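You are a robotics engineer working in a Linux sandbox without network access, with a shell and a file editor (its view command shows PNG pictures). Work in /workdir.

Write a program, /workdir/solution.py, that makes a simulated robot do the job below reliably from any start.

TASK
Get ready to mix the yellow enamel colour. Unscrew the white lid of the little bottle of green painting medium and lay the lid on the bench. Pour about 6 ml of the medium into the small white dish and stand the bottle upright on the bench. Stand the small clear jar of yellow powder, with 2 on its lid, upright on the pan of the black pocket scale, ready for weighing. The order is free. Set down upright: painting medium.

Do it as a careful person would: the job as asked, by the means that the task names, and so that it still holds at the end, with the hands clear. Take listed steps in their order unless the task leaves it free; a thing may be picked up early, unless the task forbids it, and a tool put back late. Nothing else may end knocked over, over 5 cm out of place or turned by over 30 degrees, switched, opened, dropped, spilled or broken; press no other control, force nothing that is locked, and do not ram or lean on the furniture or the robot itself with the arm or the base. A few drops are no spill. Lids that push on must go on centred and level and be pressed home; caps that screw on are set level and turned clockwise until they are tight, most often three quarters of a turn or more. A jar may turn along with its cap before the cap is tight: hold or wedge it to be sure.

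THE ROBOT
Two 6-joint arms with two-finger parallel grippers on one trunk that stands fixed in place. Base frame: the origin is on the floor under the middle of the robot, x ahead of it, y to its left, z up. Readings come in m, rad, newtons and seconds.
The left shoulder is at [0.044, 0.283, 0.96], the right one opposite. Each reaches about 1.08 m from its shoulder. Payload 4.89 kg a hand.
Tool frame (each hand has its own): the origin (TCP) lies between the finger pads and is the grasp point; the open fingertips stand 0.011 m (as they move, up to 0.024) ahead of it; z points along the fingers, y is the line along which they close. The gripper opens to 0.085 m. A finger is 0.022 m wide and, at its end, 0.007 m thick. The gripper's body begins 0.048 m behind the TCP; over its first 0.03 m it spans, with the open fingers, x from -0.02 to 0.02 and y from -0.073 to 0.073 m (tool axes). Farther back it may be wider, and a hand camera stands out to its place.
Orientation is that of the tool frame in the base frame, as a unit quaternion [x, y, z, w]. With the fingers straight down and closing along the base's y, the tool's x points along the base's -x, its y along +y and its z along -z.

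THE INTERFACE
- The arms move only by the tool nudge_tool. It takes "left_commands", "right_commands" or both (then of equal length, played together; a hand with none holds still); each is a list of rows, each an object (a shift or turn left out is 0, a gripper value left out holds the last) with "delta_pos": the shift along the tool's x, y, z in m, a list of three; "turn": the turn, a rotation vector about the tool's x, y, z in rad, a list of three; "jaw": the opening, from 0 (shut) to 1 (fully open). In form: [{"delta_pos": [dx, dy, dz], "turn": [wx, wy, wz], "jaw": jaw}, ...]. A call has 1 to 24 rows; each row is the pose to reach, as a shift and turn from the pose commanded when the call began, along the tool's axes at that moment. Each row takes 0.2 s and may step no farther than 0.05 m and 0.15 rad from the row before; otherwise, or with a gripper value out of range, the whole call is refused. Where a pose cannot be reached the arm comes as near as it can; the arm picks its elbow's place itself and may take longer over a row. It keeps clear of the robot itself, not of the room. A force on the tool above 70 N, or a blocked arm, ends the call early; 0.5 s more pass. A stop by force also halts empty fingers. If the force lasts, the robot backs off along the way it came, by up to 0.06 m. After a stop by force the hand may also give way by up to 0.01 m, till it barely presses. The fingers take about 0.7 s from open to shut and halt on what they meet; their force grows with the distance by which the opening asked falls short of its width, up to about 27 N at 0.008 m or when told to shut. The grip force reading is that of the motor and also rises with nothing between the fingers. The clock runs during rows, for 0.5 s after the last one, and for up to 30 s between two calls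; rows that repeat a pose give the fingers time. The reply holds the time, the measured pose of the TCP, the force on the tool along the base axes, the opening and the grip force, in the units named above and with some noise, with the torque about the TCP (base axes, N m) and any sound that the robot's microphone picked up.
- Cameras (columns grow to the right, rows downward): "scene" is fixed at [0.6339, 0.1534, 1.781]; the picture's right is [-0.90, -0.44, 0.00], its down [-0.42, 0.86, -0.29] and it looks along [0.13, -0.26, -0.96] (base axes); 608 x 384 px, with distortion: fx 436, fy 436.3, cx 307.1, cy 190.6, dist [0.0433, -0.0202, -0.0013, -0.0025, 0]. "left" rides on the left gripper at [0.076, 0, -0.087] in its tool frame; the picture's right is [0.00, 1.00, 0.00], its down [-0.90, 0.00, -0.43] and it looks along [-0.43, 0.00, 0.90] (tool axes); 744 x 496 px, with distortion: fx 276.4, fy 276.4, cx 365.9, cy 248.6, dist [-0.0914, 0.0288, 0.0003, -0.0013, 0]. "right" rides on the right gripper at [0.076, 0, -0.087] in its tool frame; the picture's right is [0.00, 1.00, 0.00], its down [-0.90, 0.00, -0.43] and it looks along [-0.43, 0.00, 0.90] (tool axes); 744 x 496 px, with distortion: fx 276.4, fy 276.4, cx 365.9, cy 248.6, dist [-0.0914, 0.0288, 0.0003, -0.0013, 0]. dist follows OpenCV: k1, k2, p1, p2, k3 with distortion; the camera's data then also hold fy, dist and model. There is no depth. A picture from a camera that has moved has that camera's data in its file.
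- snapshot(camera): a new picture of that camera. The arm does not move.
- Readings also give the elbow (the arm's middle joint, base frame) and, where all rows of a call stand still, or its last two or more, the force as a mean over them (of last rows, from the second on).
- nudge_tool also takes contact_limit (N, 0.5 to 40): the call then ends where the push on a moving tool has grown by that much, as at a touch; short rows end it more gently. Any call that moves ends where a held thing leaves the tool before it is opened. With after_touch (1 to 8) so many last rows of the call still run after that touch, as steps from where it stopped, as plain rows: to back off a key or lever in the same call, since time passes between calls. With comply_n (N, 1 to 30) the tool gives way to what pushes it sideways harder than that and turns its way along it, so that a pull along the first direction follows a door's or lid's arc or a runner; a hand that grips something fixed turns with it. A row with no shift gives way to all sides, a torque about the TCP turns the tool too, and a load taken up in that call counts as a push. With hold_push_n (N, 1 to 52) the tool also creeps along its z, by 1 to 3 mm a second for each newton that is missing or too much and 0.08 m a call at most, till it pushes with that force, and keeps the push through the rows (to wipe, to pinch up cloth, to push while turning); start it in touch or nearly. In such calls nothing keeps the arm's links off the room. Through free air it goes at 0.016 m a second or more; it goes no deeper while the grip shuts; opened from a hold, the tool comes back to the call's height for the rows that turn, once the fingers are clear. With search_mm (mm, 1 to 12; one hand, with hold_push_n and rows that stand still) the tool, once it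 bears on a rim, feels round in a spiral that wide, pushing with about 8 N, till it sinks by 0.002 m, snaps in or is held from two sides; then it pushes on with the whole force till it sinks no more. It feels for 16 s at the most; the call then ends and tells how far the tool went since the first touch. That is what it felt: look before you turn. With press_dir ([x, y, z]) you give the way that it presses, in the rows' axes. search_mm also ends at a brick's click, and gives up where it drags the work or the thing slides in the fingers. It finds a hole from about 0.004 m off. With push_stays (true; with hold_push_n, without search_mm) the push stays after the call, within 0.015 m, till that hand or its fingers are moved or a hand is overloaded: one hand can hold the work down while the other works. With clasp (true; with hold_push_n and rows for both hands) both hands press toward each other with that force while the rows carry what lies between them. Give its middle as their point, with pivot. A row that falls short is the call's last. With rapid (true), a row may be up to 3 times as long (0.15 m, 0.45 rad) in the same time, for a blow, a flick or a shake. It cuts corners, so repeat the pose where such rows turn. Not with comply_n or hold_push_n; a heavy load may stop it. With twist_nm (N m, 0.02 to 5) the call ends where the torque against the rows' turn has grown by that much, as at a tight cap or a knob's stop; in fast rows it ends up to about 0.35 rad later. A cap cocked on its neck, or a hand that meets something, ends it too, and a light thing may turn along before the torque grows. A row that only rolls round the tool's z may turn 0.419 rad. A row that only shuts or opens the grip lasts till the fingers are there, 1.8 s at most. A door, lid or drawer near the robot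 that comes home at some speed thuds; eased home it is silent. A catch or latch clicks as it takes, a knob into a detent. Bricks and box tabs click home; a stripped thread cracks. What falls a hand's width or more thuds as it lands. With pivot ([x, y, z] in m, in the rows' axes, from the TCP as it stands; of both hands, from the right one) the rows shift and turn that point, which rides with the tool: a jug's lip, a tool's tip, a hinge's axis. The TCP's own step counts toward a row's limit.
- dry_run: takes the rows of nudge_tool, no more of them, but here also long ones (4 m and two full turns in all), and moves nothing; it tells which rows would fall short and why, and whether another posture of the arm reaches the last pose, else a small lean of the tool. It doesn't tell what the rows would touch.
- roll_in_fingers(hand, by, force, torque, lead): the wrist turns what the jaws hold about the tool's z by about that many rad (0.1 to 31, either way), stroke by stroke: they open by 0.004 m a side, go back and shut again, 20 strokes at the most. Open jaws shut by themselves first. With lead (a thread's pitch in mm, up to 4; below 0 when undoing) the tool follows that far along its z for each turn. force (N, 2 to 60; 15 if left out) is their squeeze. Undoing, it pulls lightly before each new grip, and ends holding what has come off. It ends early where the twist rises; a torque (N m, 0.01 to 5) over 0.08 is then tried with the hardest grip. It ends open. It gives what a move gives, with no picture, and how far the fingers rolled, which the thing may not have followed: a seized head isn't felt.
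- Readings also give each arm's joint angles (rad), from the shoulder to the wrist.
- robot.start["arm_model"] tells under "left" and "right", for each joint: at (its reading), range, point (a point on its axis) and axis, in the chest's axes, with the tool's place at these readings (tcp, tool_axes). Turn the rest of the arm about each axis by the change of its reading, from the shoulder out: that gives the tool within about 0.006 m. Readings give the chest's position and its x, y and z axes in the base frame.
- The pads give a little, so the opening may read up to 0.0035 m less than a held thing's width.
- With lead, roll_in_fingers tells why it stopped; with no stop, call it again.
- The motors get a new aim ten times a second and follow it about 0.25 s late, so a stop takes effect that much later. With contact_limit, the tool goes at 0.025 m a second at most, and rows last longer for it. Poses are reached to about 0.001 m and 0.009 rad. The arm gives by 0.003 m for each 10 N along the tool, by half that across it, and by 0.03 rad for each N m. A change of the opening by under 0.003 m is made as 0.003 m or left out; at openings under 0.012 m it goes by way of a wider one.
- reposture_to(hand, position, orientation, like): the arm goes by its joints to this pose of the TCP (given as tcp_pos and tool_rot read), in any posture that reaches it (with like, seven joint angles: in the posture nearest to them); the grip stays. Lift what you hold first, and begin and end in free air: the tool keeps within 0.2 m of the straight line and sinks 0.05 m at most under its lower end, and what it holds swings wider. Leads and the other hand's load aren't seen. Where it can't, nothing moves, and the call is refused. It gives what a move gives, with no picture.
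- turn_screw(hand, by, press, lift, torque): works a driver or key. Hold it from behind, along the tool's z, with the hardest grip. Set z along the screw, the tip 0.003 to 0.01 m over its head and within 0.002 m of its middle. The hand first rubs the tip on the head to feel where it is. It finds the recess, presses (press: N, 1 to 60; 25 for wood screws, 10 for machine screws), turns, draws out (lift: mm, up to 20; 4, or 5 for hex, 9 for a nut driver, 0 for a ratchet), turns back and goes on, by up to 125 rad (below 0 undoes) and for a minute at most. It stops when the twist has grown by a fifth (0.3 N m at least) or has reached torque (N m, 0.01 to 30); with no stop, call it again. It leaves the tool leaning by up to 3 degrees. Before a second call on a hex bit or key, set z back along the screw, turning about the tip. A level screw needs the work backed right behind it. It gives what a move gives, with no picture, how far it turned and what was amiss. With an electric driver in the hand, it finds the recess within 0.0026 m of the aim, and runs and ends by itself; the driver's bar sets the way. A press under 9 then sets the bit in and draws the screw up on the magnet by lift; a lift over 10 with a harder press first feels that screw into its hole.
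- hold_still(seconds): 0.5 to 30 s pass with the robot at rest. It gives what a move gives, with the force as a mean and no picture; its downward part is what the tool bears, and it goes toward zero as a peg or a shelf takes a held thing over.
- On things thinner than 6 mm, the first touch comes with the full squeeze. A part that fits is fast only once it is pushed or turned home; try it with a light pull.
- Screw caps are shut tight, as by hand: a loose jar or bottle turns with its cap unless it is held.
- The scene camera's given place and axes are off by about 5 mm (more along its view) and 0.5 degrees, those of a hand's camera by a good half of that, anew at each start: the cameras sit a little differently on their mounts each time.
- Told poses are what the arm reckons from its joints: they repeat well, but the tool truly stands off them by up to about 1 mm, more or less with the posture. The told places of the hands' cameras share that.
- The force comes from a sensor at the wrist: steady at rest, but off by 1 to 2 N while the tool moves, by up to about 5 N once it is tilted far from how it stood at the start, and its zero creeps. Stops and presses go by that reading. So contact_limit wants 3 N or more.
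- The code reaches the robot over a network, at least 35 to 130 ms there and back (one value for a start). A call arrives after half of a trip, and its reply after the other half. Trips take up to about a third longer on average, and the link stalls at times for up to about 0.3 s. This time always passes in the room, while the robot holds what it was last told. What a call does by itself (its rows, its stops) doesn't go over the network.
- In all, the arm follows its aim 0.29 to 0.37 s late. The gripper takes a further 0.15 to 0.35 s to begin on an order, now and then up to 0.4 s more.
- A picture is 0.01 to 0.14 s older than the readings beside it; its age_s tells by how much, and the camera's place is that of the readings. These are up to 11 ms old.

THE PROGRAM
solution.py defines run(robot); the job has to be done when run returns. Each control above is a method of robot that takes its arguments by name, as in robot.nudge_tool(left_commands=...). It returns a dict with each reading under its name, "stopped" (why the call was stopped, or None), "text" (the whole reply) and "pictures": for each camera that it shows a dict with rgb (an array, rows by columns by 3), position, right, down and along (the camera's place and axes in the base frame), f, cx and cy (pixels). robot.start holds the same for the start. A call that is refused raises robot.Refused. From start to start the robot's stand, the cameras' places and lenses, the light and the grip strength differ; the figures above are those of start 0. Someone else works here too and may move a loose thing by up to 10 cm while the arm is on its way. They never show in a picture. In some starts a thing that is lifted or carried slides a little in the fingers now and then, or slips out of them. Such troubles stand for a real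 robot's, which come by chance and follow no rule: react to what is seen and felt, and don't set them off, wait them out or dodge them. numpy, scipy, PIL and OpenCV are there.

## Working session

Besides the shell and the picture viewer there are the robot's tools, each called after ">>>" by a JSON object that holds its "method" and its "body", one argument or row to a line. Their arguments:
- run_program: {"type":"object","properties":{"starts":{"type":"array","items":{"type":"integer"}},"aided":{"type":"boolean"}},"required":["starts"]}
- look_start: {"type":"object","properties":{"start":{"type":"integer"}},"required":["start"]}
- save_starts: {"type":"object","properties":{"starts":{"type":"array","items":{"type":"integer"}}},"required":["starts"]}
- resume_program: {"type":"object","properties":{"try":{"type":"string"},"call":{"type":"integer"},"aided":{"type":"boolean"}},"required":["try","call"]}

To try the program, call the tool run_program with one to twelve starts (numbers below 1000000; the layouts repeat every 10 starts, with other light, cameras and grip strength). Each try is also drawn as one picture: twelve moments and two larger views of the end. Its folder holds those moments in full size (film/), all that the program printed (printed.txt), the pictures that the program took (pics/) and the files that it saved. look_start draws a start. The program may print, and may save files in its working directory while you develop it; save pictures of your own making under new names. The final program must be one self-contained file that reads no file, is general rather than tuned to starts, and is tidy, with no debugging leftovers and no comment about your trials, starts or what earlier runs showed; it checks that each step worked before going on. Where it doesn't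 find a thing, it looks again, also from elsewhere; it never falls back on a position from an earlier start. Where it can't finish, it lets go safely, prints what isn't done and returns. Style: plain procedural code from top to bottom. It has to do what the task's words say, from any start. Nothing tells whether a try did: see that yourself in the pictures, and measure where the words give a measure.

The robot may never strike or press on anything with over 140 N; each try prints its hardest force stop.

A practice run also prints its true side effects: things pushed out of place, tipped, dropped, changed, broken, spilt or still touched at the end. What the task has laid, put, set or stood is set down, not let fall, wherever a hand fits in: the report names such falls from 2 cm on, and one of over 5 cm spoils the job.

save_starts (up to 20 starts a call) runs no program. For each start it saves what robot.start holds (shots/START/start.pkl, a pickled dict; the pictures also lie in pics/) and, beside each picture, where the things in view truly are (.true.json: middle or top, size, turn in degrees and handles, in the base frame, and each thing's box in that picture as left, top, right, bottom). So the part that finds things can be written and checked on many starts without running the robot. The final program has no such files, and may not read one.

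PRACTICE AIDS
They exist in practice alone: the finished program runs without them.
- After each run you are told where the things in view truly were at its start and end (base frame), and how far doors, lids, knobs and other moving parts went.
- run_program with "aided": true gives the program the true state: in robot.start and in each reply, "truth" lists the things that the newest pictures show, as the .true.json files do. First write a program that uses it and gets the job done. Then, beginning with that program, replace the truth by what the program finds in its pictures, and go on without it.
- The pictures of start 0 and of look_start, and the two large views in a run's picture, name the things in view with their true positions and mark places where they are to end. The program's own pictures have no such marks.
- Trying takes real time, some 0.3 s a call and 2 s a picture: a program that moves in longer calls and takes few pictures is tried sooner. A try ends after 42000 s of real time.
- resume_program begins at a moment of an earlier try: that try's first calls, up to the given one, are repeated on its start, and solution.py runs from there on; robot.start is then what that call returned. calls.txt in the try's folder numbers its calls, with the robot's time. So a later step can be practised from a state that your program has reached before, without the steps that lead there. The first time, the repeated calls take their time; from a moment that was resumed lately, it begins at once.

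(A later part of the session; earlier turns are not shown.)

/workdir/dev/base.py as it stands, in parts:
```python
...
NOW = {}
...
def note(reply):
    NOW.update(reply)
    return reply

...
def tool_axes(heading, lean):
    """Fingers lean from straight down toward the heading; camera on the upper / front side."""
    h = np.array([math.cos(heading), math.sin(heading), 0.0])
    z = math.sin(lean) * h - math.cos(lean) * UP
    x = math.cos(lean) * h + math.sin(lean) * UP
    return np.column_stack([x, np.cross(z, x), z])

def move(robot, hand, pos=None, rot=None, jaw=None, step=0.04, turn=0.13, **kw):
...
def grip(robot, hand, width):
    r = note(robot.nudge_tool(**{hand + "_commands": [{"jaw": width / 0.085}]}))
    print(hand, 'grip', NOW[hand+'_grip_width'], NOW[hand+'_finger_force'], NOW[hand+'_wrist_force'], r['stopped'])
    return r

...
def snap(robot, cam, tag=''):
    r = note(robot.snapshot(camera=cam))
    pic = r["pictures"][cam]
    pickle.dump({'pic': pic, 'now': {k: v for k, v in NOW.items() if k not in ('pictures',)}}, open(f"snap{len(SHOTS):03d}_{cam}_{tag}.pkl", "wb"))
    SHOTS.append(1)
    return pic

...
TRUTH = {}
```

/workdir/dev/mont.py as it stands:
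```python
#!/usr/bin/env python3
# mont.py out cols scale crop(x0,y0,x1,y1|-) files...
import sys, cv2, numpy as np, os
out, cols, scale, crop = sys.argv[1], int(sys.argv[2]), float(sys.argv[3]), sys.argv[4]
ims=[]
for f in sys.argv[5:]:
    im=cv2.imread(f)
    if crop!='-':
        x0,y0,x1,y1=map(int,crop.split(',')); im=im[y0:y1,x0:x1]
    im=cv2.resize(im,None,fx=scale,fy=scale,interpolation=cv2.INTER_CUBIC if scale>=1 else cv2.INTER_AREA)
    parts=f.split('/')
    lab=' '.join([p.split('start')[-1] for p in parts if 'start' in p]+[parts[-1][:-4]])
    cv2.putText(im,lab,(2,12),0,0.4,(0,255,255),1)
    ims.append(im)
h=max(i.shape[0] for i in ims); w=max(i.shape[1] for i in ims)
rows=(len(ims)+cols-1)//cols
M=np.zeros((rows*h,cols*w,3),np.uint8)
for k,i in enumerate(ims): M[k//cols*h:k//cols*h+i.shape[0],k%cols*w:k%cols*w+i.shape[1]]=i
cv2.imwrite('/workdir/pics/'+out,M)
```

View /workdir/pics/m.png

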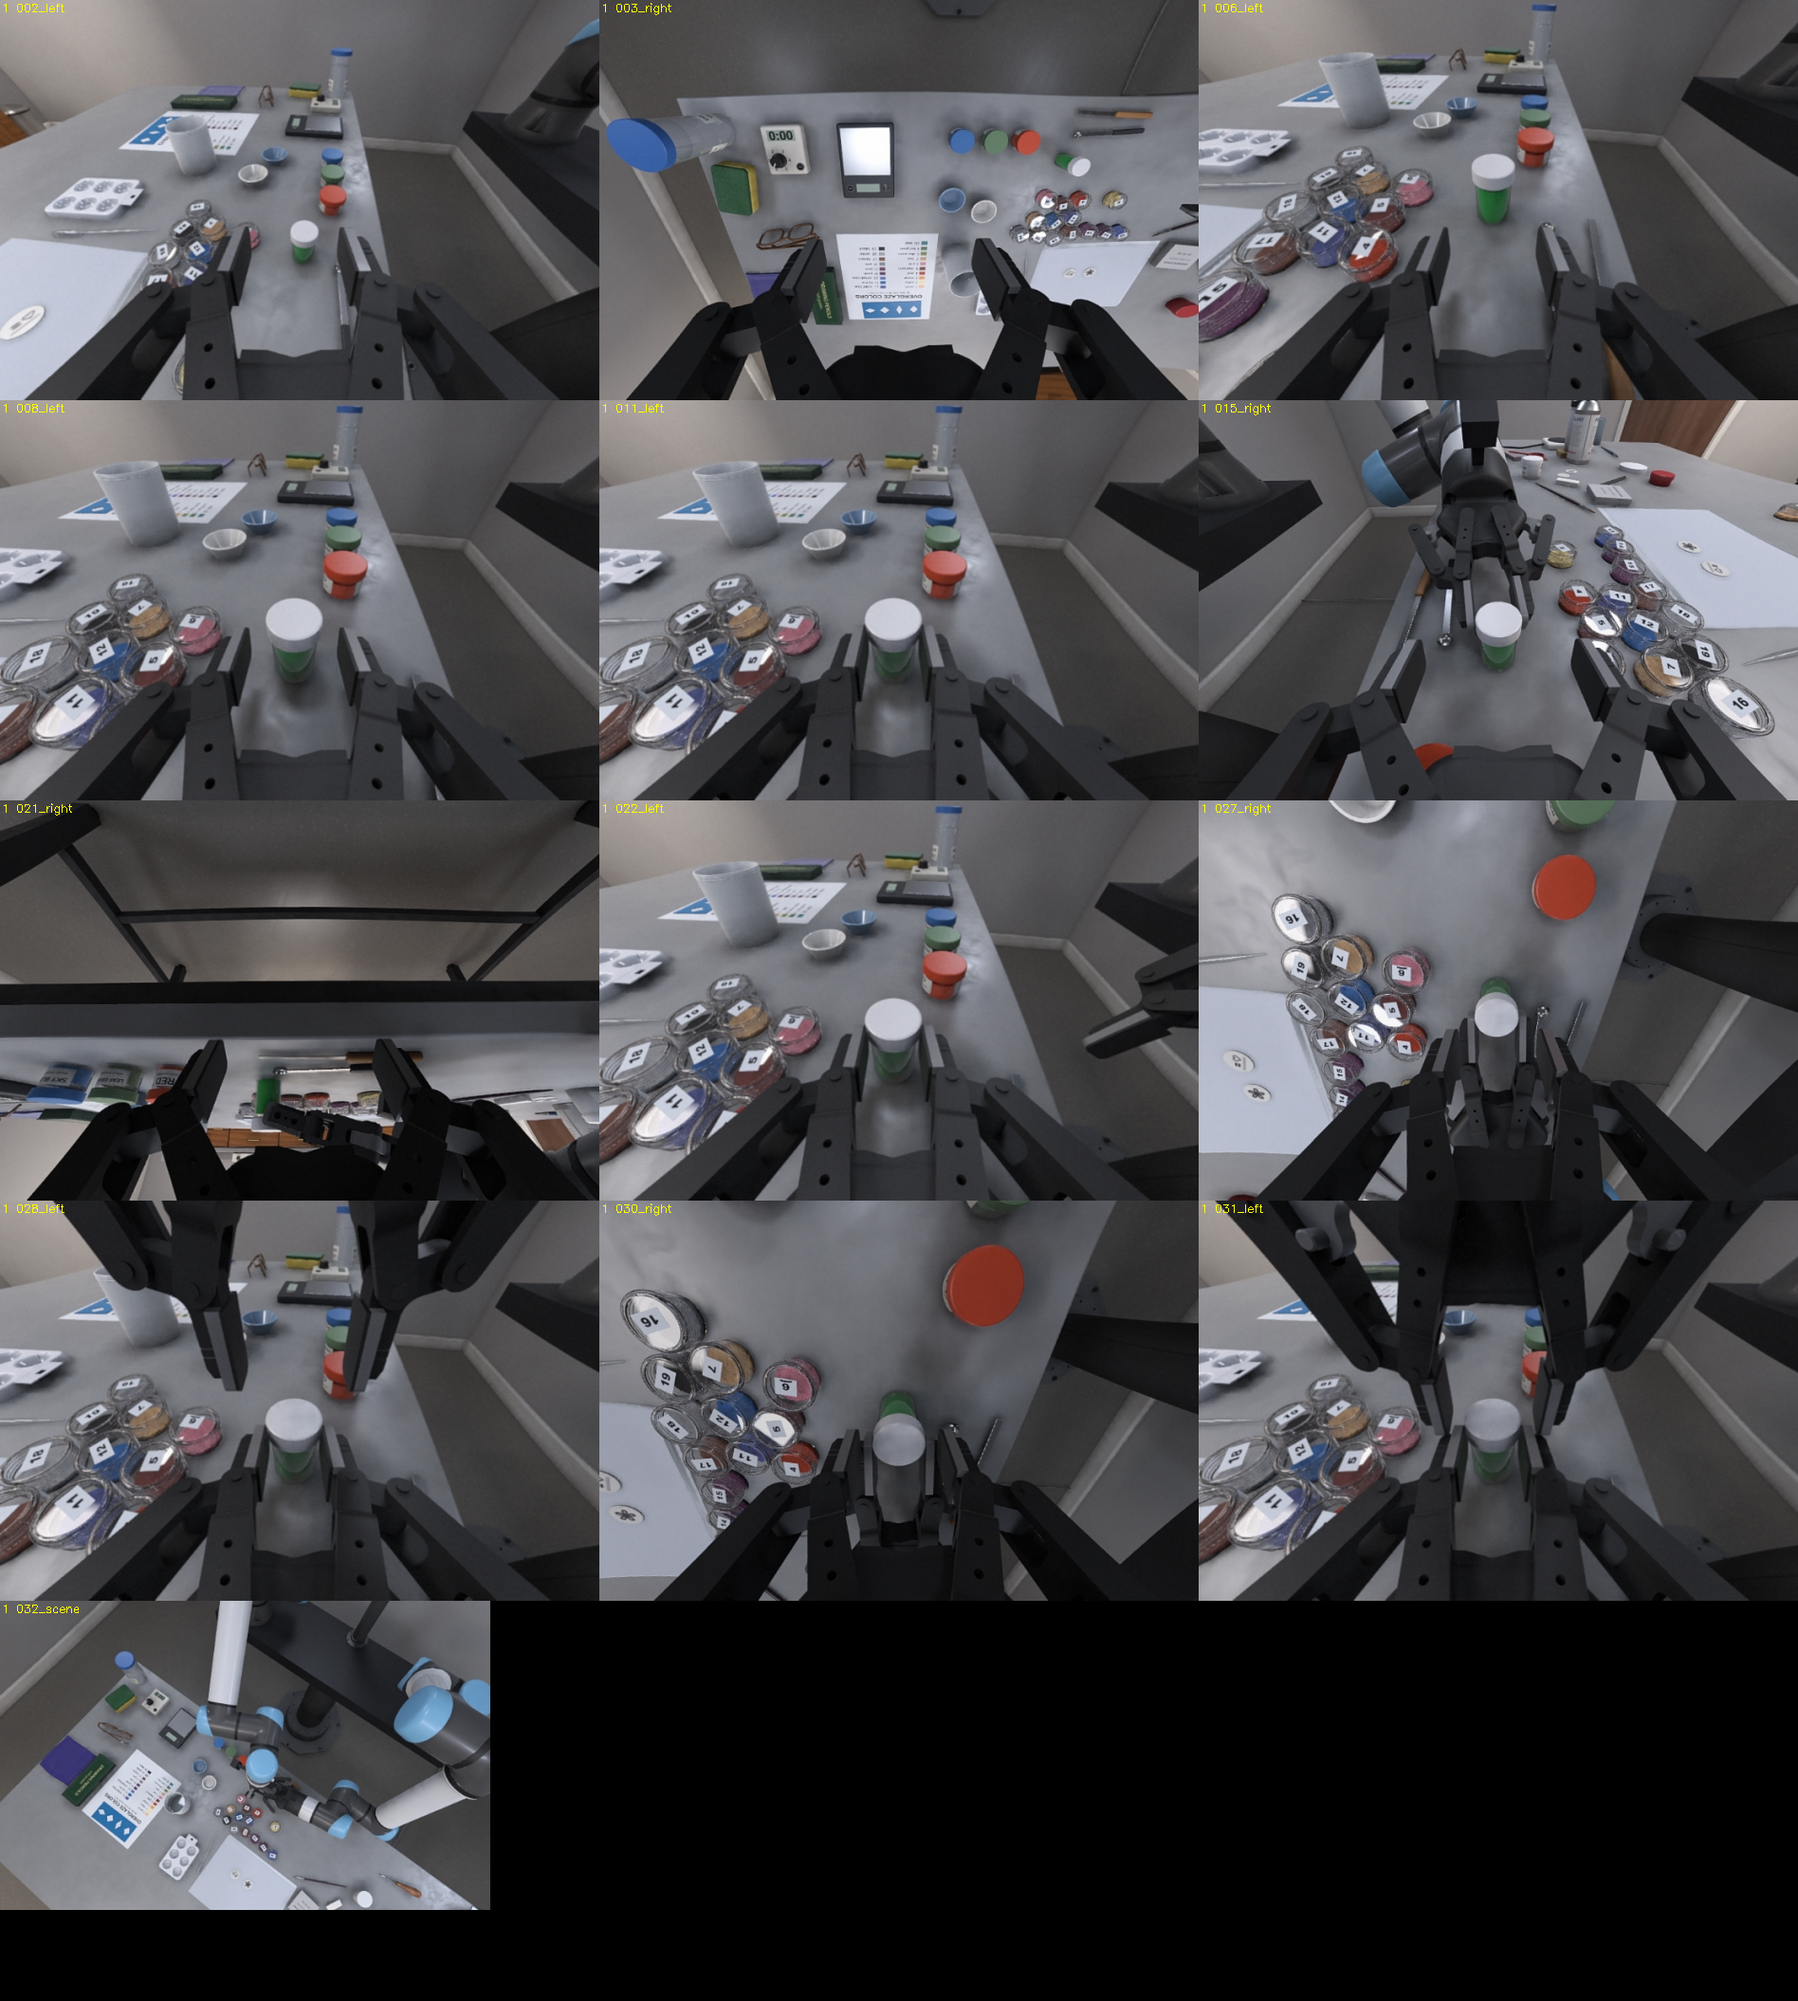

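```bash
cd /workdir/dev && cat > kin.py <<'EOF'
from base import *
START = pickle.load(open('/workdir/shots/1/start.pkl','rb'))
MODEL = START['arm_model']; CH=np.array([0,0,0.96])
def fk(hand,q):
    m=MODEL[hand]; R=np.eye(3); t=np.zeros(3); pts=[];axs=[]
    for i in range(7):
        p=R@np.array(m['point'][i])+t; a=R@np.array(m['axis'][i])
        pts.append(p+CH); axs.append(a)
        S=Rot.from_rotvec(a*(q[i]-m['at'][i])).as_matrix()
        R=S@R; t=S@(t-p)+p
    return R@np.array(m['tcp'])+t+CH, R@np.array(m['tool_axes']).T, np.array(pts), np.array(axs)
def ik(hand,pos,rot,q=None):
    q=np.array(MODEL[hand]['at'] if q is None else q,float)
    for it in range(200):
        p,R,pts,axs=fk(hand,q)
        e=np.r_[pos-p,0.3*Rot.from_matrix(rot@R.T).as_rotvec()]
        if np.linalg.norm(e)<2e-4: break
        J=np.vstack([np.cross(axs,p-pts).T,0.3*axs.T])
        dq=J.T@np.linalg.solve(J@J.T+1e-5*np.eye(6),e)
        q+=dq*min(1,0.15/np.abs(dq).max())
    return q,np.linalg.norm(e)
if __name__=='__main__':
    np.set_printoptions(precision=3,suppress=True,linewidth=150)
    p,R,pts,axs=fk('left',[0.005, 0.845, 0.0, 1.911, 3.15, 0.339, 1.983]); print(p,pts)
    for B in ([0.65,0.03,0.82],[0.75,0.03,0.82]):
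      for lean in (72,66,60):
        for hd in (-130,-120,-110,-100,-90,-60,-30,0):
            R1=tool_axes(math.radians(hd),math.radians(lean))
            q,e=ik('left',np.array(B)+[0,0,.1],tool_axes(math.radians(-90),0))
            q,e=ik('left',np.array(B)+[0,0,.1],tool_axes(math.radians(hd),0),q)
            q,e=ik('left',np.array(B)-0.011*R1[:,2],R1,q)
            pts=fk('left',q)[2]
            print(B[0],lean,hd,q,round(e,3),pts[4],pts[5],pts[6])
EOF
python3 kin.py
```

```text
[0.647 0.055 0.843] [[0.06  0.42  0.96 ]
 [0.059 0.282 0.96 ]
 [0.059 0.282 0.96 ]
 [0.378 0.411 1.242]
 [0.525 0.411 0.879]
 [0.525 0.284 0.879]
 [0.629 0.189 0.887]]
0.65 72 -130 [0.095 1.045 0.    1.028 1.022 0.671 0.422] 0.0 [0.767 0.346 0.985] [0.755 0.219 0.985] [0.744 0.141 0.867]
0.65 72 -120 [0.066 0.945 0.    1.254 1.263 0.548 0.561] 0.0 [0.72  0.369 0.979] [0.711 0.242 0.979] [0.723 0.156 0.867]
0.65 72 -110 [0.044 0.861 0.    1.474 1.588 0.434 0.776] 0.0 [0.665 0.386 0.966] [0.659 0.259 0.966] [0.7   0.167 0.867]
0.65 72 -100 [0.03  0.814 0.    1.683 2.079 0.345 1.13 ] 0.0 [0.604 0.397 0.939] [0.6   0.27  0.939] [0.675 0.173 0.867]
0.65 72 -90 [0.026 0.848 0.    1.83  2.758 0.315 1.654] 0.0 [0.554 0.4   0.89 ] [0.55  0.273 0.89 ] [0.65  0.176 0.867]
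0.65 72 -60 [0.099 0.987 0.    1.944 3.994 0.688 2.735] 0.0 [0.494 0.37  0.811] [0.481 0.243 0.811] [0.577 0.156 0.867]
0.65 72 -30 [0.324 0.997 0.    1.993 4.241 1.381 3.079] 0.0 [0.452 0.281 0.803] [0.412 0.16  0.803] [0.524 0.103 0.867]
0.65 72 0 [0.582 1.021 0.    1.843 4.064 2.12  3.342] 0.0 [0.449 0.156 0.805] [0.379 0.05  0.805] [0.504 0.03  0.867]
0.65 66 -130 [0.105 0.984 0.    1.104 1.191 0.711 0.543] 0.0 [0.75  0.34  1.001] [0.737 0.214 1.001] [0.74  0.137 0.882]
0.65 66 -120 [0.078 0.895 0.    1.314 1.44  0.602 0.706] 0.0 [0.704 0.362 0.993] [0.694 0.236 0.993] [0.72  0.151 0.882]
0.65 66 -110 [0.057 0.823 0.    1.515 1.764 0.505 0.935] 0.0 [0.653 0.379 0.977] [0.645 0.252 0.977] [0.698 0.161 0.882]
0.65 66 -100 [0.045 0.785 0.    1.697 2.199 0.437 1.26 ] 0.0 [0.6   0.389 0.951] [0.594 0.262 0.951] [0.674 0.168 0.882]
0.65 66 -90 [0.042 0.801 0.    1.831 2.725 0.421 1.673] 0.0 [0.556 0.392 0.914] [0.55  0.265 0.914] [0.65  0.17  0.882]
0.65 66 -60 [0.115 0.906 0.    1.981 3.817 0.747 2.64 ] 0.0 [0.489 0.363 0.843] [0.475 0.237 0.843] [0.58  0.151 0.882]
0.65 66 -30 [0.328 0.924 0.    2.02  4.089 1.393 3.061] 0.0 [0.452 0.279 0.832] [0.411 0.159 0.832] [0.529 0.1   0.882]
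0.65 66 0 [0.571 0.949 0.    1.88  3.914 2.088 3.397] 0.0 [0.448 0.162 0.834] [0.379 0.055 0.834] [0.51  0.03  0.882]
0.65 60 -130 [0.119 0.932 0.    1.168 1.342 0.76  0.652] 0.0 [0.734 0.333 1.015] [0.719 0.206 1.015] [0.735 0.132 0.896]
0.65 60 -120 [0.094 0.853 0.    1.359 1.587 0.665 0.828] 0.0 [0.691 0.354 1.005] [0.679 0.227 1.005] [0.716 0.145 0.896]
0.65 60 -110 [0.075 0.79  0.    1.54  1.891 0.585 1.058] 0.0 [0.644 0.369 0.989] [0.635 0.243 0.989] [0.695 0.155 0.896]
0.65 60 -100 [0.063 0.756 0.    1.701 2.267 0.534 1.351] 0.0 [0.598 0.379 0.965] [0.59  0.252 0.965] [0.673 0.161 0.896]
0.65 60 -90 [0.062 0.759 0.    1.825 2.69  0.527 1.694] 0.0 [0.559 0.382 0.936] [0.551 0.255 0.936] [0.65  0.163 0.896]
0.65 60 -60 [0.134 0.83  0.    1.999 3.643 0.816 2.567] 0.0 [0.489 0.355 0.874] [0.472 0.229 0.874] [0.584 0.145 0.896]
0.65 60 -30 [0.333 0.853 0.    2.033 3.926 1.406 3.046] 0.0 [0.454 0.276 0.86 ] [0.412 0.156 0.86 ] [0.535 0.096 0.896]
0.65 60 0 [0.559 0.88  0.    1.904 3.757 2.048 3.445] 0.0 [0.45  0.168 0.864] [0.383 0.06  0.864] [0.517 0.03  0.896]
0.75 72 -130 [0.084 1.416 0.    0.258 0.616 0.68  0.413] 0.0 [0.866 0.345 0.985] [0.856 0.218 0.985] [0.843 0.141 0.867]
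0.75 72 -120 [0.058 1.189 0.    0.744 0.99  0.555 0.552] 0.0 [0.819 0.369 0.979] [0.812 0.242 0.979] [0.823 0.156 0.867]
0.75 72 -110 [0.038 1.055 0.    1.059 1.36  0.438 0.766] 0.0 [0.764 0.386 0.967] [0.76  0.259 0.967] [0.8   0.167 0.867]
0.75 72 -100 [0.026 0.972 0.    1.324 1.868 0.346 1.119] 0.0 [0.704 0.396 0.94 ] [0.701 0.269 0.94 ] [0.775 0.173 0.867]
0.75 72 -90 [0.022 0.972 0.    1.503 2.543 0.315 1.642] 0.0 [0.653 0.4   0.891] [0.65  0.273 0.891] [0.75  0.176 0.867]
0.75 72 -60 [0.082 1.059 0.    1.655 3.767 0.673 2.722] 0.0 [0.591 0.369 0.811] [0.58  0.243 0.811] [0.677 0.156 0.867]
0.75 72 -30 [0.265 1.05  0.    1.74  4.037 1.325 3.06 ] 0.0 [0.544 0.281 0.803] [0.511 0.159 0.803] [0.624 0.103 0.867]
0.75 72 0 [0.488 1.086 0.    1.609 3.914 2.033 3.304] 0.0 [0.538 0.158 0.804] [0.479 0.046 0.804] [0.604 0.03  0.867]
0.75 66 -130 [0.093 1.291 0.    0.474 0.859 0.721 0.532] 0.0 [0.849 0.339 1.002] [0.837 0.213 1.002] [0.84  0.137 0.882]
0.75 66 -120 [0.069 1.125 0.    0.839 1.185 0.608 0.694] 0.0 [0.803 0.362 0.993] [0.795 0.235 0.993] [0.82  0.151 0.882]
0.75 66 -110 [0.05  1.013 0.    1.115 1.543 0.509 0.922] 0.0 [0.752 0.378 0.978] [0.746 0.251 0.978] [0.798 0.161 0.882]
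0.75 66 -100 [0.039 0.944 0.    1.342 1.991 0.439 1.246] 0.0 [0.699 0.388 0.952] [0.695 0.261 0.952] [0.774 0.168 0.882]
0.75 66 -90 [0.036 0.932 0.    1.504 2.516 0.42  1.658] 0.0 [0.655 0.392 0.915] [0.65  0.265 0.915] [0.75  0.17  0.882]
0.75 66 -60 [0.096 0.986 0.    1.694 3.597 0.732 2.623] 0.0 [0.586 0.363 0.844] [0.574 0.236 0.844] [0.68  0.151 0.882]
0.75 66 -30 [0.27  0.986 0.    1.766 3.892 1.339 3.036] 0.0 [0.543 0.279 0.832] [0.509 0.157 0.832] [0.629 0.1   0.882]
0.75 66 0 [0.48  1.022 0.    1.644 3.771 2.006 3.35 ] 0.0 [0.538 0.163 0.833] [0.479 0.051 0.834] [0.61  0.03  0.882]
0.75 60 -130 [0.105 1.208 0.    0.607 1.045 0.77  0.638] 0.0 [0.833 0.332 1.016] [0.819 0.205 1.016] [0.835 0.132 0.896]
0.75 60 -120 [0.082 1.074 0.    0.908 1.345 0.671 0.813] 0.0 [0.79  0.353 1.006] [0.78  0.226 1.006] [0.816 0.145 0.896]
0.75 60 -110 [0.065 0.978 0.    1.149 1.675 0.589 1.042] 0.0 [0.743 0.369 0.99 ] [0.735 0.242 0.99 ] [0.795 0.155 0.896]
0.75 60 -100 [0.055 0.918 0.    1.348 2.063 0.536 1.334] 0.0 [0.697 0.378 0.967] [0.69  0.251 0.967] [0.773 0.161 0.896]
0.75 60 -90 [0.053 0.897 0.    1.498 2.486 0.526 1.676] 0.0 [0.657 0.381 0.937] [0.651 0.254 0.937] [0.75  0.163 0.896]
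0.75 60 -60 [0.112 0.921 0.    1.712 3.432 0.8   2.546] 0.0 [0.585 0.354 0.875] [0.571 0.228 0.875] [0.684 0.145 0.896]
0.75 60 -30 [0.275 0.926 0.    1.776 3.736 1.356 3.015] 0.0 [0.545 0.276 0.861] [0.511 0.153 0.861] [0.635 0.096 0.896]
0.75 60 0 [0.471 0.961 0.    1.664 3.621 1.974 3.391] 0.0 [0.54  0.168 0.863] [0.482 0.055 0.863] [0.617 0.03  0.896]
```

```bash
cd /workdir; python3 -c "
import cv2,numpy as np
P='runs/003_start1/pics/'
a=cv2.resize(cv2.imread(P+'015_right.png')[0:340,170:500],None,fx=2,fy=2,interpolation=cv2.INTER_CUBIC)
b=cv2.resize(cv2.imread(P+'021_right.png')[280:496,290:744][::-1,::-1],None,fx=2,fy=2,interpolation=cv2.INTER_CUBIC)
M=np.zeros((680,660+908,3),np.uint8);M[:,:660]=a;M[:432,660:]=b
M=(255*(M/255.)**0.7).astype(np.uint8)
cv2.imwrite('pics/m.png',M)"
```

```text
(no output)
```

View /workdir/pics/m.png

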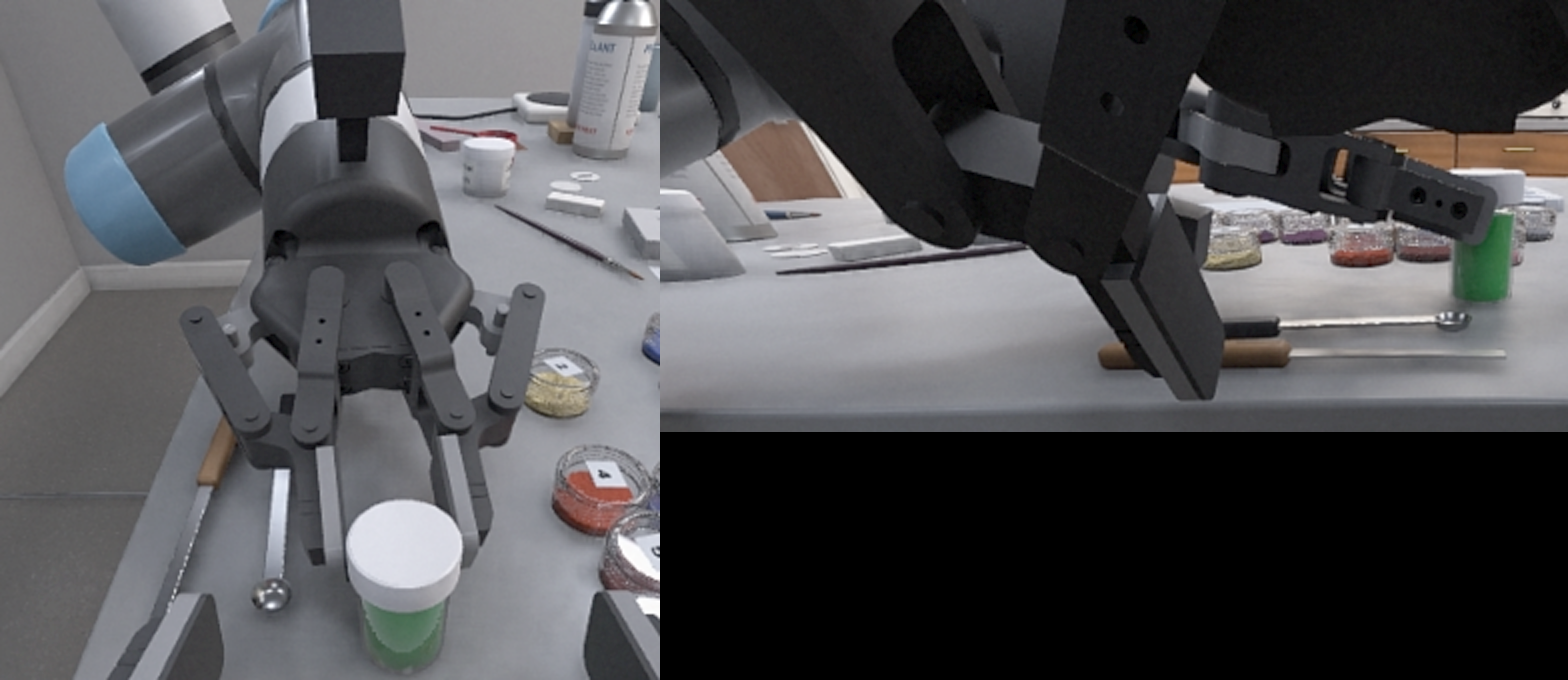

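```bash
cd /workdir/dev && cat > e3.py <<'EOF'
def tr():
    print('   TRUTH', [(t['name'][-6:], t['centre'], t['yaw'], t['tilt'], t['foot_top_z'], {k:v for k,v in t.items() if k not in ('name','centre','yaw','tilt','foot_top_z','size')}) for t in NOW['truth'] if 'medium' in t['name']])
def run(robot):
    note(robot.start)
    T = {t['name']: t for t in robot.start['truth']}
    B = np.array(T['painting medium bottle']['centre']); B[2] = 0.8
    R0 = tool_axes(math.pi, 0)
    hd = math.radians(-103)
    R1 = tool_axes(hd, math.radians(69))
    G = B + [0, 0, 0.020] - 0.011 * R1[:, 2]
    move(robot, 'left', B + [0, 0.1, 0.15], R1, jaw=0.56)
    move(robot, 'left', G - 0.06*R1[:,2], R1)
    snap(robot, 'left')
    move(robot, 'left', G, R1, contact_limit=6)
    move(robot, 'left', G, R1, contact_limit=6)
    snap(robot, 'left')
    grip(robot, 'left', 0)
    snap(robot, 'left'); tr()
    R4 = tool_axes(hd, 0)
    move(robot, 'right', B + [0, -0.1, 0.18], R4, jaw=0.55)
    move(robot, 'right', B + [0, 0.0, 0.10], R4, contact_limit=6)
    snap(robot, 'right')
    move(robot, 'right', B + [0, 0.0, 0.064], R4, contact_limit=6)
    move(robot, 'right', B + [0, 0.0, 0.064], R4, contact_limit=6)
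    snap(robot, 'right')
    snap(robot, 'left')
    snap(robot, 'scene')
    for k in range(3):
        move(robot, 'right', B + [0, 0.0, 0.064], tool_axes(hd - 0.5, 0), contact_limit=6)
        grip(robot, 'right', 0)
        snap(robot, 'left'); tr()
        for a in (-0.4, -0.2, 0.1, 0.5):
            move(robot, 'right', None, tool_axes(hd + a, 0))
            print('   torque', NOW['right_ft_torque'], NOW['left_ft_torque'], NOW['left_wrist_force'])
        snap(robot, 'left'); tr()
        grip(robot, 'right', 0.042)
EOF
cat base.py e3.py > ../solution.py
```

```text
(no output)
```

>>> {"method": "run_program", "body": {
  "starts": [1],
  "aided": true
}}

```text
start 1: the program ran to its end; ended at 55 s after 43 calls; force stops 0; side effects: medium is still touched; picture: runs/004_start1/film.png
truly, at the start (base frame, m): painting medium bottle middle [0.65, 0.03, 0.825], turned -90.0 degrees; white mixing dish middle [0.75, -0.11, 0.81], turned -90.0 degrees; work bench top [0.83, 0.2, 0.8], turned -90.0 degrees; yellow powder jar middle [0.731, 0.167, 0.809], turned -90.0 degrees; scale pan top [0.635, -0.33, 0.819], turned -90.0 degrees; sky blue paint pot lid middle [0.615, -0.172, 0.827], turned -90.0 degrees; scale tare key middle [0.701, -0.298, 0.815], slid to -0.0 (shut 0.0, open 0.002); pocket scale middle [0.655, -0.33, 0.809], turned -90.0 degrees; scale power key middle [0.701, -0.362, 0.815], slid to -0.0 (shut 0.0, open 0.002); sky blue paint pot middle [0.615, -0.172, 0.815], turned -90.0 degrees; leaf green paint pot lid middle [0.615, -0.116, 0.827], turned -90.0 degrees; blue mixing dish middle [0.725, -0.175, 0.81], turned -90.0 degrees; timer start key middle [0.658, -0.446, 0.819], slid to -0.0 (shut 0.0, open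 0.002); leaf green paint pot middle [0.615, -0.116, 0.815], turned -90.0 degrees; jar lid middle [0.731, 0.167, 0.815], turned -90.0 degrees; powder spoon middle [0.6, 0.101, 0.803], turned -86.0 degrees
truly, at the end (base frame, m): painting medium bottle middle [0.65, 0.031, 0.825], turned -90.0 degrees; white mixing dish middle [0.75, -0.11, 0.81], turned -90.0 degrees; work bench top [0.83, 0.2, 0.8], turned -90.0 degrees; scale pan top [0.635, -0.33, 0.819], turned -90.0 degrees; painting medium bottle lid middle [0.65, 0.031, 0.848], turned 82.0 degrees; jar lid middle [0.728, 0.016, 0.815], turned -90.0 degrees; pink powder jar middle [0.728, 0.016, 0.809], turned -90.0 degrees; jar lid middle [0.741, 0.052, 0.815], turned -90.0 degrees; maroon powder jar middle [0.741, 0.052, 0.809], turned -90.0 degrees; jar lid middle [0.731, 0.09, 0.815], turned -90.0 degrees; red powder jar middle [0.731, 0.09, 0.809], turned -90.0 degrees; red paint pot lid middle [0.615, -0.06, 0.827], turned -90.0 degrees; powder spoon middle [0.6, 0.101, 0.803], turned -86.0 degrees; red paint pot middle [0.615, -0.06, 0.815], turned -90.0 degrees; mixing spatula middle [0.568, 0.097, 0.804], turned -92.0 degrees; jar lid middle [0.769, 0.084, 0.815], turned -90.0 degrees
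truly, parts that move: scale tare key slides from 0 (shut) to 2 (open) mm: -0 at the start, -0 to -0 on the way, -0 at the end; scale power key slides from 0 (shut) to 2 (open) mm: -0 at the start, -0 to -0 on the way, -0 at the end; timer start key slides from 0 (shut) to 2 (open) mm: -0 at the start, -0 to -0 on the way, -0 at the end
.0312 34.7 [0.9, -2.8, 2.4] None
   TRUTH [('bottle', [0.65, 0.031, 0.825], -90.0, 0, [0.8, 0.85], {}), ('le lid', [0.65, 0.031, 0.847], -33.0, 0, [0.841, 0.852], {})]
right at [0.6498 0.0296 0.863 ] err [ 0.0001 -0.0001  0.    ] 0.0055 [0.468, 0.717, 0.0, 1.318, 2.032, 1.567, -0.471] [0.3, -0.9, 2.6] 0.0312
   torque [0.0, -0.01, -0.03] [-0.3, 0.02, -0.25] [1.8, 2.6, 1.7]
right at [0.6497 0.0296 0.8631] err [-0.0001  0.      0.0001] 0.0011 [0.469, 0.716, 0.0, 1.319, 2.035, 1.571, -0.675] [0.8, -1.4, 2.3] 0.0312
   torque [0.1, 0.06, -0.03] [-0.33, -0.03, -0.25] [1.7, 2.5, 1.4]
right at [0.6499 0.0296 0.8632] err [0.0002 0.     0.0001] 0.0028 [0.469, 0.716, 0.0, 1.319, 2.035, 1.573, -0.97] [1.3, -1.5, 2.6] 0.0312
   torque [0.01, 0.08, -0.04] [-0.34, -0.08, -0.28] [1.3, 2.6, 1.6]
right at [0.6503 0.0297 0.8634] err [0.0004 0.0001 0.0002] 0.0045 [0.469, 0.717, 0.0, 1.316, 2.033, 1.573, -1.377] [2.1, -2.6, 3.1] 0.0312
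   torque [0.02, 0.05, -0.03] [-0.31, -0.05, -0.29] [1.6, 2.3, 1.4]
   TRUTH [('bottle', [0.65, 0.031, 0.825], -90.0, 0, [0.8, 0.85], {}), ('le lid', [0.65, 0.031, 0.847], 24.0, 0, [0.841, 0.853], {})]
right grip 0.0423 0.0 [-0.5, -0.4, 0.5] None
right at [0.6494 0.0303 0.8634] err [-0.0006  0.0003 -0.0006] 0.0035 [0.471, 0.717, 0.0, 1.316, 2.032, 1.573, -0.375] [-0.7, -2.1, 1.4] 0.0423
right grip 0.0315 34.3 [1.5, -1.9, 2.6] None
   TRUTH [('bottle', [0.65, 0.031, 0.825], -90.0, 0, [0.8, 0.85], {}), ('le lid', [0.65, 0.031, 0.847], 24.0, 0, [0.841, 0.853], {})]
right at [0.6496 0.0299 0.8635] err [0. 0. 0.] 0.0042 [0.471, 0.716, 0.0, 1.318, 2.035, 1.574, -0.473] [0.2, -1.0, 2.3] 0.0315
   torque [-0.02, -0.04, -0.04] [-0.31, 0.08, -0.34] [2.6, 2.7, 1.6]
right at [0.6499 0.0298 0.8639] err [ 0.0003 -0.0001  0.0004] 0.0023 [0.469, 0.716, 0.0, 1.318, 2.033, 1.567, -0.675] [1.6, -2.4, 2.4] 0.0315
   torque [-0.16, -0.11, -0.03] [-0.31, 0.09, -0.33] [2.2, 3.0, 1.7]
right at [0.6499 0.0299 0.864 ] err [0.     0.0001 0.0001] 0.0029 [0.469, 0.716, 0.0, 1.319, 2.037, 1.573, -0.974] [1.8, -2.3, 2.1] 0.0315
   torque [-0.06, -0.03, -0.03] [-0.34, 0.05, -0.37] [2.0, 3.5, 1.7]
right at [0.6501 0.0299 0.8642] err [0.0002 0.     0.0002] 0.0041 [0.469, 0.716, 0.0, 1.319, 2.037, 1.569, -1.375] [1.6, -2.2, 2.3] 0.0315
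   torque [-0.07, -0.08, -0.04] [-0.3, 0.05, -0.36] [1.6, 3.7, 2.2]
   TRUTH [('bottle', [0.65, 0.031, 0.825], -90.0, 0, [0.8, 0.85], {}), ('le lid', [0.65, 0.031, 0.847], 82.0, 0, [0.842, 0.853], {})]
right grip 0.0417 0.0 [-0.9, -0.6, 1.0] None
```

```bash
cd /workdir; P=runs/004_start1/pics; head -26 runs/004_start1/printed.txt | cut -c1-200; ls $P/*.png | tr '\n' ' '; dev/mont.py m.png 3 1.3 180,120,560,440 $(ls $P/*.png | grep -v 000_ | grep -v scene | sed -n '1,8p;12p')
```

```text
left at [0.6495 0.1305 0.9498] err [-0.0005  0.0005 -0.0002] 0.0033 [-0.103, 0.564, 0.0, 1.597, 1.466, 0.487, 0.812] [2.7, 1.3, -1.7] 0.0471
left at [0.6648 0.0941 0.8454] err [-0.0001 -0.0005 -0.    ] 0.0062 [-0.044, 0.763, 0.0, 1.597, 1.74, 0.449, 0.902] [2.2, 1.9, -1.6] 0.0471
left at [0.6521 0.0401 0.8242] err [-0.0002  0.0001  0.0003] 0.0033 [0.04, 0.805, 0.0, 1.639, 1.998, 0.412, 1.087] [2.5, 1.5, -2.1] 0.0471
left at [0.6521 0.0403 0.8241] err [-0.0002  0.0003  0.0002] 0.0033 [0.04, 0.805, 0.0, 1.639, 1.998, 0.412, 1.087] [2.6, 1.5, -1.8] 0.0471
left grip 0.0273 34.4 [2.6, 0.7, -1.3] None
   TRUTH [('bottle', [0.65, 0.03, 0.825], -90.0, 0, [0.8, 0.85], {}), ('le lid', [0.65, 0.03, 0.846], -90.0, 0, [0.841, 0.852], {})]
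right at [ 0.6502 -0.0698  0.9798] err [ 0.0002  0.0002 -0.0002] 0.0047 [0.34, 0.487, 0.0, 1.379, 1.862, 1.576, -1.004] [-0.1, -0.2, -0.1] 0.0471
right at [0.6497 0.0303 0.9002] err [-0.0003  0.0003  0.0002] 0.0058 [0.469, 0.681, 0.0, 1.278, 1.953, 1.567, -0.873] [0.0, -0.5, 0.4] 0.0471
right at [0.6502 0.0298 0.8642] err [ 0.0002 -0.0002  0.0002] 0.0073 [0.468, 0.714, 0.0, 1.321, 2.04, 1.564, -0.874] [0.1, 0.0, 0.5] 0.0471
right at [0.6501 0.0299 0.8642] err [ 0.0001 -0.0001  0.0002] 0.0047 [0.471, 0.714, 0.0, 1.323, 2.042, 1.574, -0.873] [0.1, -0.1, 0.7] 0.0471
right at [0.6498 0.0295 0.8646] err [-0.0002 -0.0005  0.0006] 0.0053 [0.471, 0.716, 0.0, 1.316, 2.032, 1.576, -0.375] [-1.0, -1.6, 1.4] 0.0471
right grip 0.0315 35.1 [-0.3, -1.1, 2.6] None
   TRUTH [('bottle', [0.65, 0.03, 0.825], -90.0, 0, [0.8, 0.85], {}), ('le lid', [0.65, 0.03, 0.846], -90.0, 0, [0.841, 0.852], {})]
right at [0.6504 0.0293 0.8648] err [ 0.0002 -0.0002  0.0001] 0.0125 [0.469, 0.716, 0.0, 1.316, 2.03, 1.571, -0.463] [-0.1, -0.9, 2.6] 0.0315
   torque [-0.07, -0.05, -0.29] [-0.22, 0.11, 0.04] [2.2, 1.0, -1.7]
right at [0.6503 0.0296 0.8649] err [-0.0001  0.0003  0.0001] 0.008 [0.471, 0.714, 0.0, 1.316, 2.033, 1.574, -0.679] [-0.1, -0.8, 2.9] 0.0315
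   torque [-0.02, 0.0, -0.17] [-0.28, 0.1, -0.07] [2.0, 2.1, -1.8]
right at [0.6502 0.0296 0.865 ] err [-0.0001  0.      0.0001] 0.0046 [0.469, 0.714, 0.0, 1.319, 2.035, 1.571, -0.976] [0.8, -2.3, 2.6] 0.0315
   torque [-0.1, -0.05, -0.04] [-0.24, 0.06, -0.2] [2.2, 3.0, -0.9]
right at [0.6504 0.0299 0.8652] err [0.0002 0.0003 0.0002] 0.004 [0.469, 0.716, 0.0, 1.312, 2.026, 1.569, -1.377] [-0.6, -1.0, 4.9] 0.0315
   torque [-0.07, -0.14, -0.01] [-0.32, 0.12, -0.17] [1.8, 1.9, 1.7]
   TRUTH [('bottle', [0.65, 0.031, 0.825], -90.0, 0, [0.8, 0.85], {}), ('le lid', [0.65, 0.031, 0.847], -33.0, 1, [0.841, 0.852], {})]
right grip 0.0417 0.0 [-0.5, 0.1, 0.0] None
right at [0.6496 0.0296 0.863 ] err [-0.0004 -0.0004 -0.001 ] 0.0073 [0.468, 0.717, 0.0, 1.316, 2.03, 1.564, -0.377] [-0.4, -1.5, 1.3] 0.0417
right grip 0.0312 34.7 [0.9, -2.8, 2.4] None
   TRUTH [('bottle', [0.65, 0.031, 0.825], -90.0, 0, [0.8, 0.85], {}), ('le lid', [0.65, 0.031, 0.847], -33.0, 0, [0.841, 0.852], {})]
runs/004_start1/pics/000_left.png runs/004_start1/pics/000_right.png runs/004_start1/pics/000_scene.png runs/004_start1/pics/003_left.png runs/004_start1/pics/007_left.png runs/004_start1/pics/009_left.png runs/004_start1/pics/014_right.png runs/004_start1/pics/017_right.png runs/004_start1/pics/018_left.png runs/004_start1/pics/019_scene.png runs/004_start1/pics/022_left.png runs/004_start1/pics/028_left.png runs/004_start1/pics/033_left.png runs/004_start1/pics/039_left.png runs/004_start1/pics/044_left.png runs/004_start1/pics/050_left.png 
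```

View /workdir/pics/m.png

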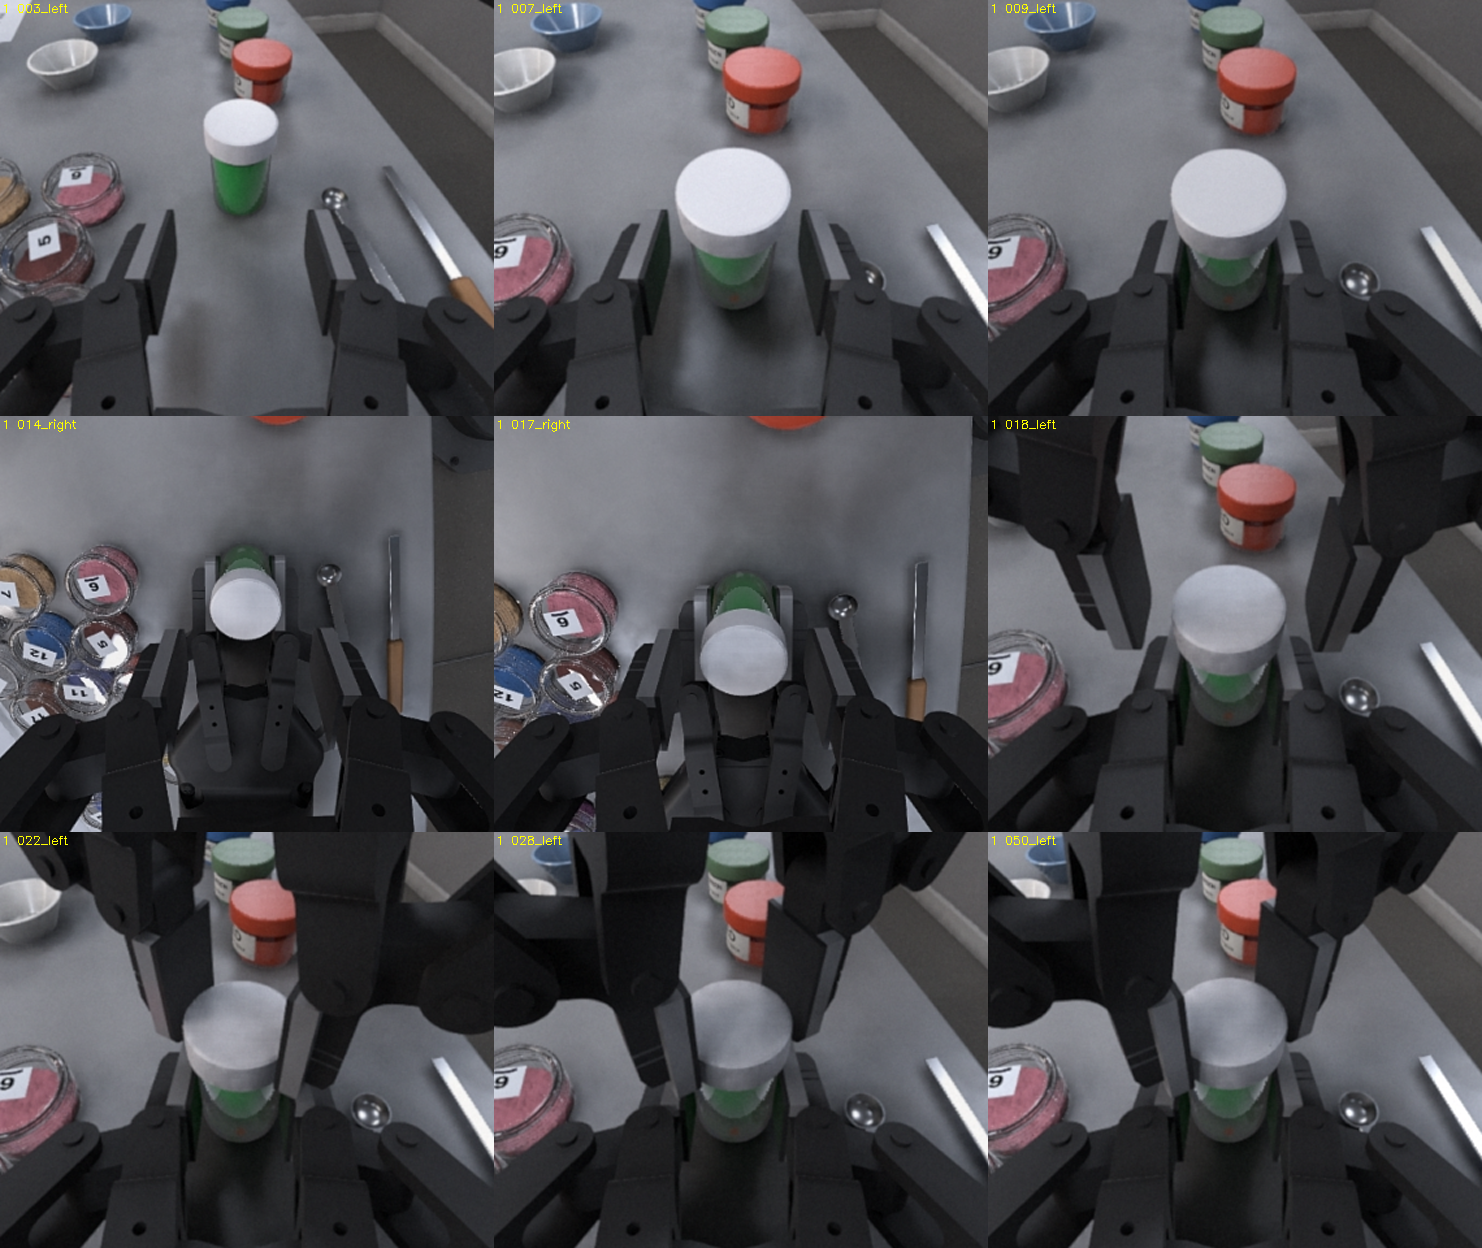

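```bash
cd /workdir/dev && cat >> base.py <<'EOF'
def tr(key='medium'):
    print('   TRUTH', [(t['name'][-6:], t['centre'], t['yaw'], t['tilt'], t['foot_top_z'], {k:v for k,v in t.items() if k not in ('name','centre','yaw','tilt','foot_top_z','size')}) for t in NOW['truth'] if key in t['name']])
EOF
cat > e4.py <<'EOF'
def run(robot):
    note(robot.start)
    B = np.array([0.65,0.03,0.8])
    hd = math.radians(-103)
    for a in (0, -0.2, -0.35, -0.5, 0, 0.35, 0.5):
        move(robot, 'right', B + [0, 0.0, 0.0655], tool_axes(hd + a, 0))
        r = note(robot.hold_still(seconds=0.5)); print('   F', a, r['right_mean force'], r['left_mean force'])
    z = 0.0655
    for k in range(20):
        move(robot, 'right', B + [0, 0.0, z], tool_axes(hd - 0.4, 0))
        grip(robot, 'right', 0)
        z += 0.003*0.8/6.28
        move(robot, 'right', B + [0, 0.0, z], tool_axes(hd + 0.4, 0))
        r = note(robot.hold_still(seconds=0.5)); f0 = r['right_mean force'][2]; print('   F', r['right_mean force'], r['left_mean force'])
        note(robot.nudge_tool(right_commands=[{'delta_pos':[0,0,-0.001]},{'delta_pos':[0,0,-0.002]}]))
        r = note(robot.hold_still(seconds=0.5)); f1 = r['right_mean force'][2]; print('   F', r['right_mean force'], r['left_mean force'], r['right_tcp_pos'], r['left_tcp_pos'])
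        snap(robot, 'left'); tr()
        if f1 > -1.0 : 
            r = move(robot, 'right', B + [0, 0.0, z+0.01], None, step=0.001, contact_limit=4)
            if not r['stopped']: break
        grip(robot, 'right', 0.04)
    move(robot, 'right', B + [0, 0.0, 0.1], None, contact_limit=4)
    snap(robot, 'left'); tr()
    snap(robot, 'right')
EOF
cat base.py e4.py > ../solution.py
```

```text
(no output)
```

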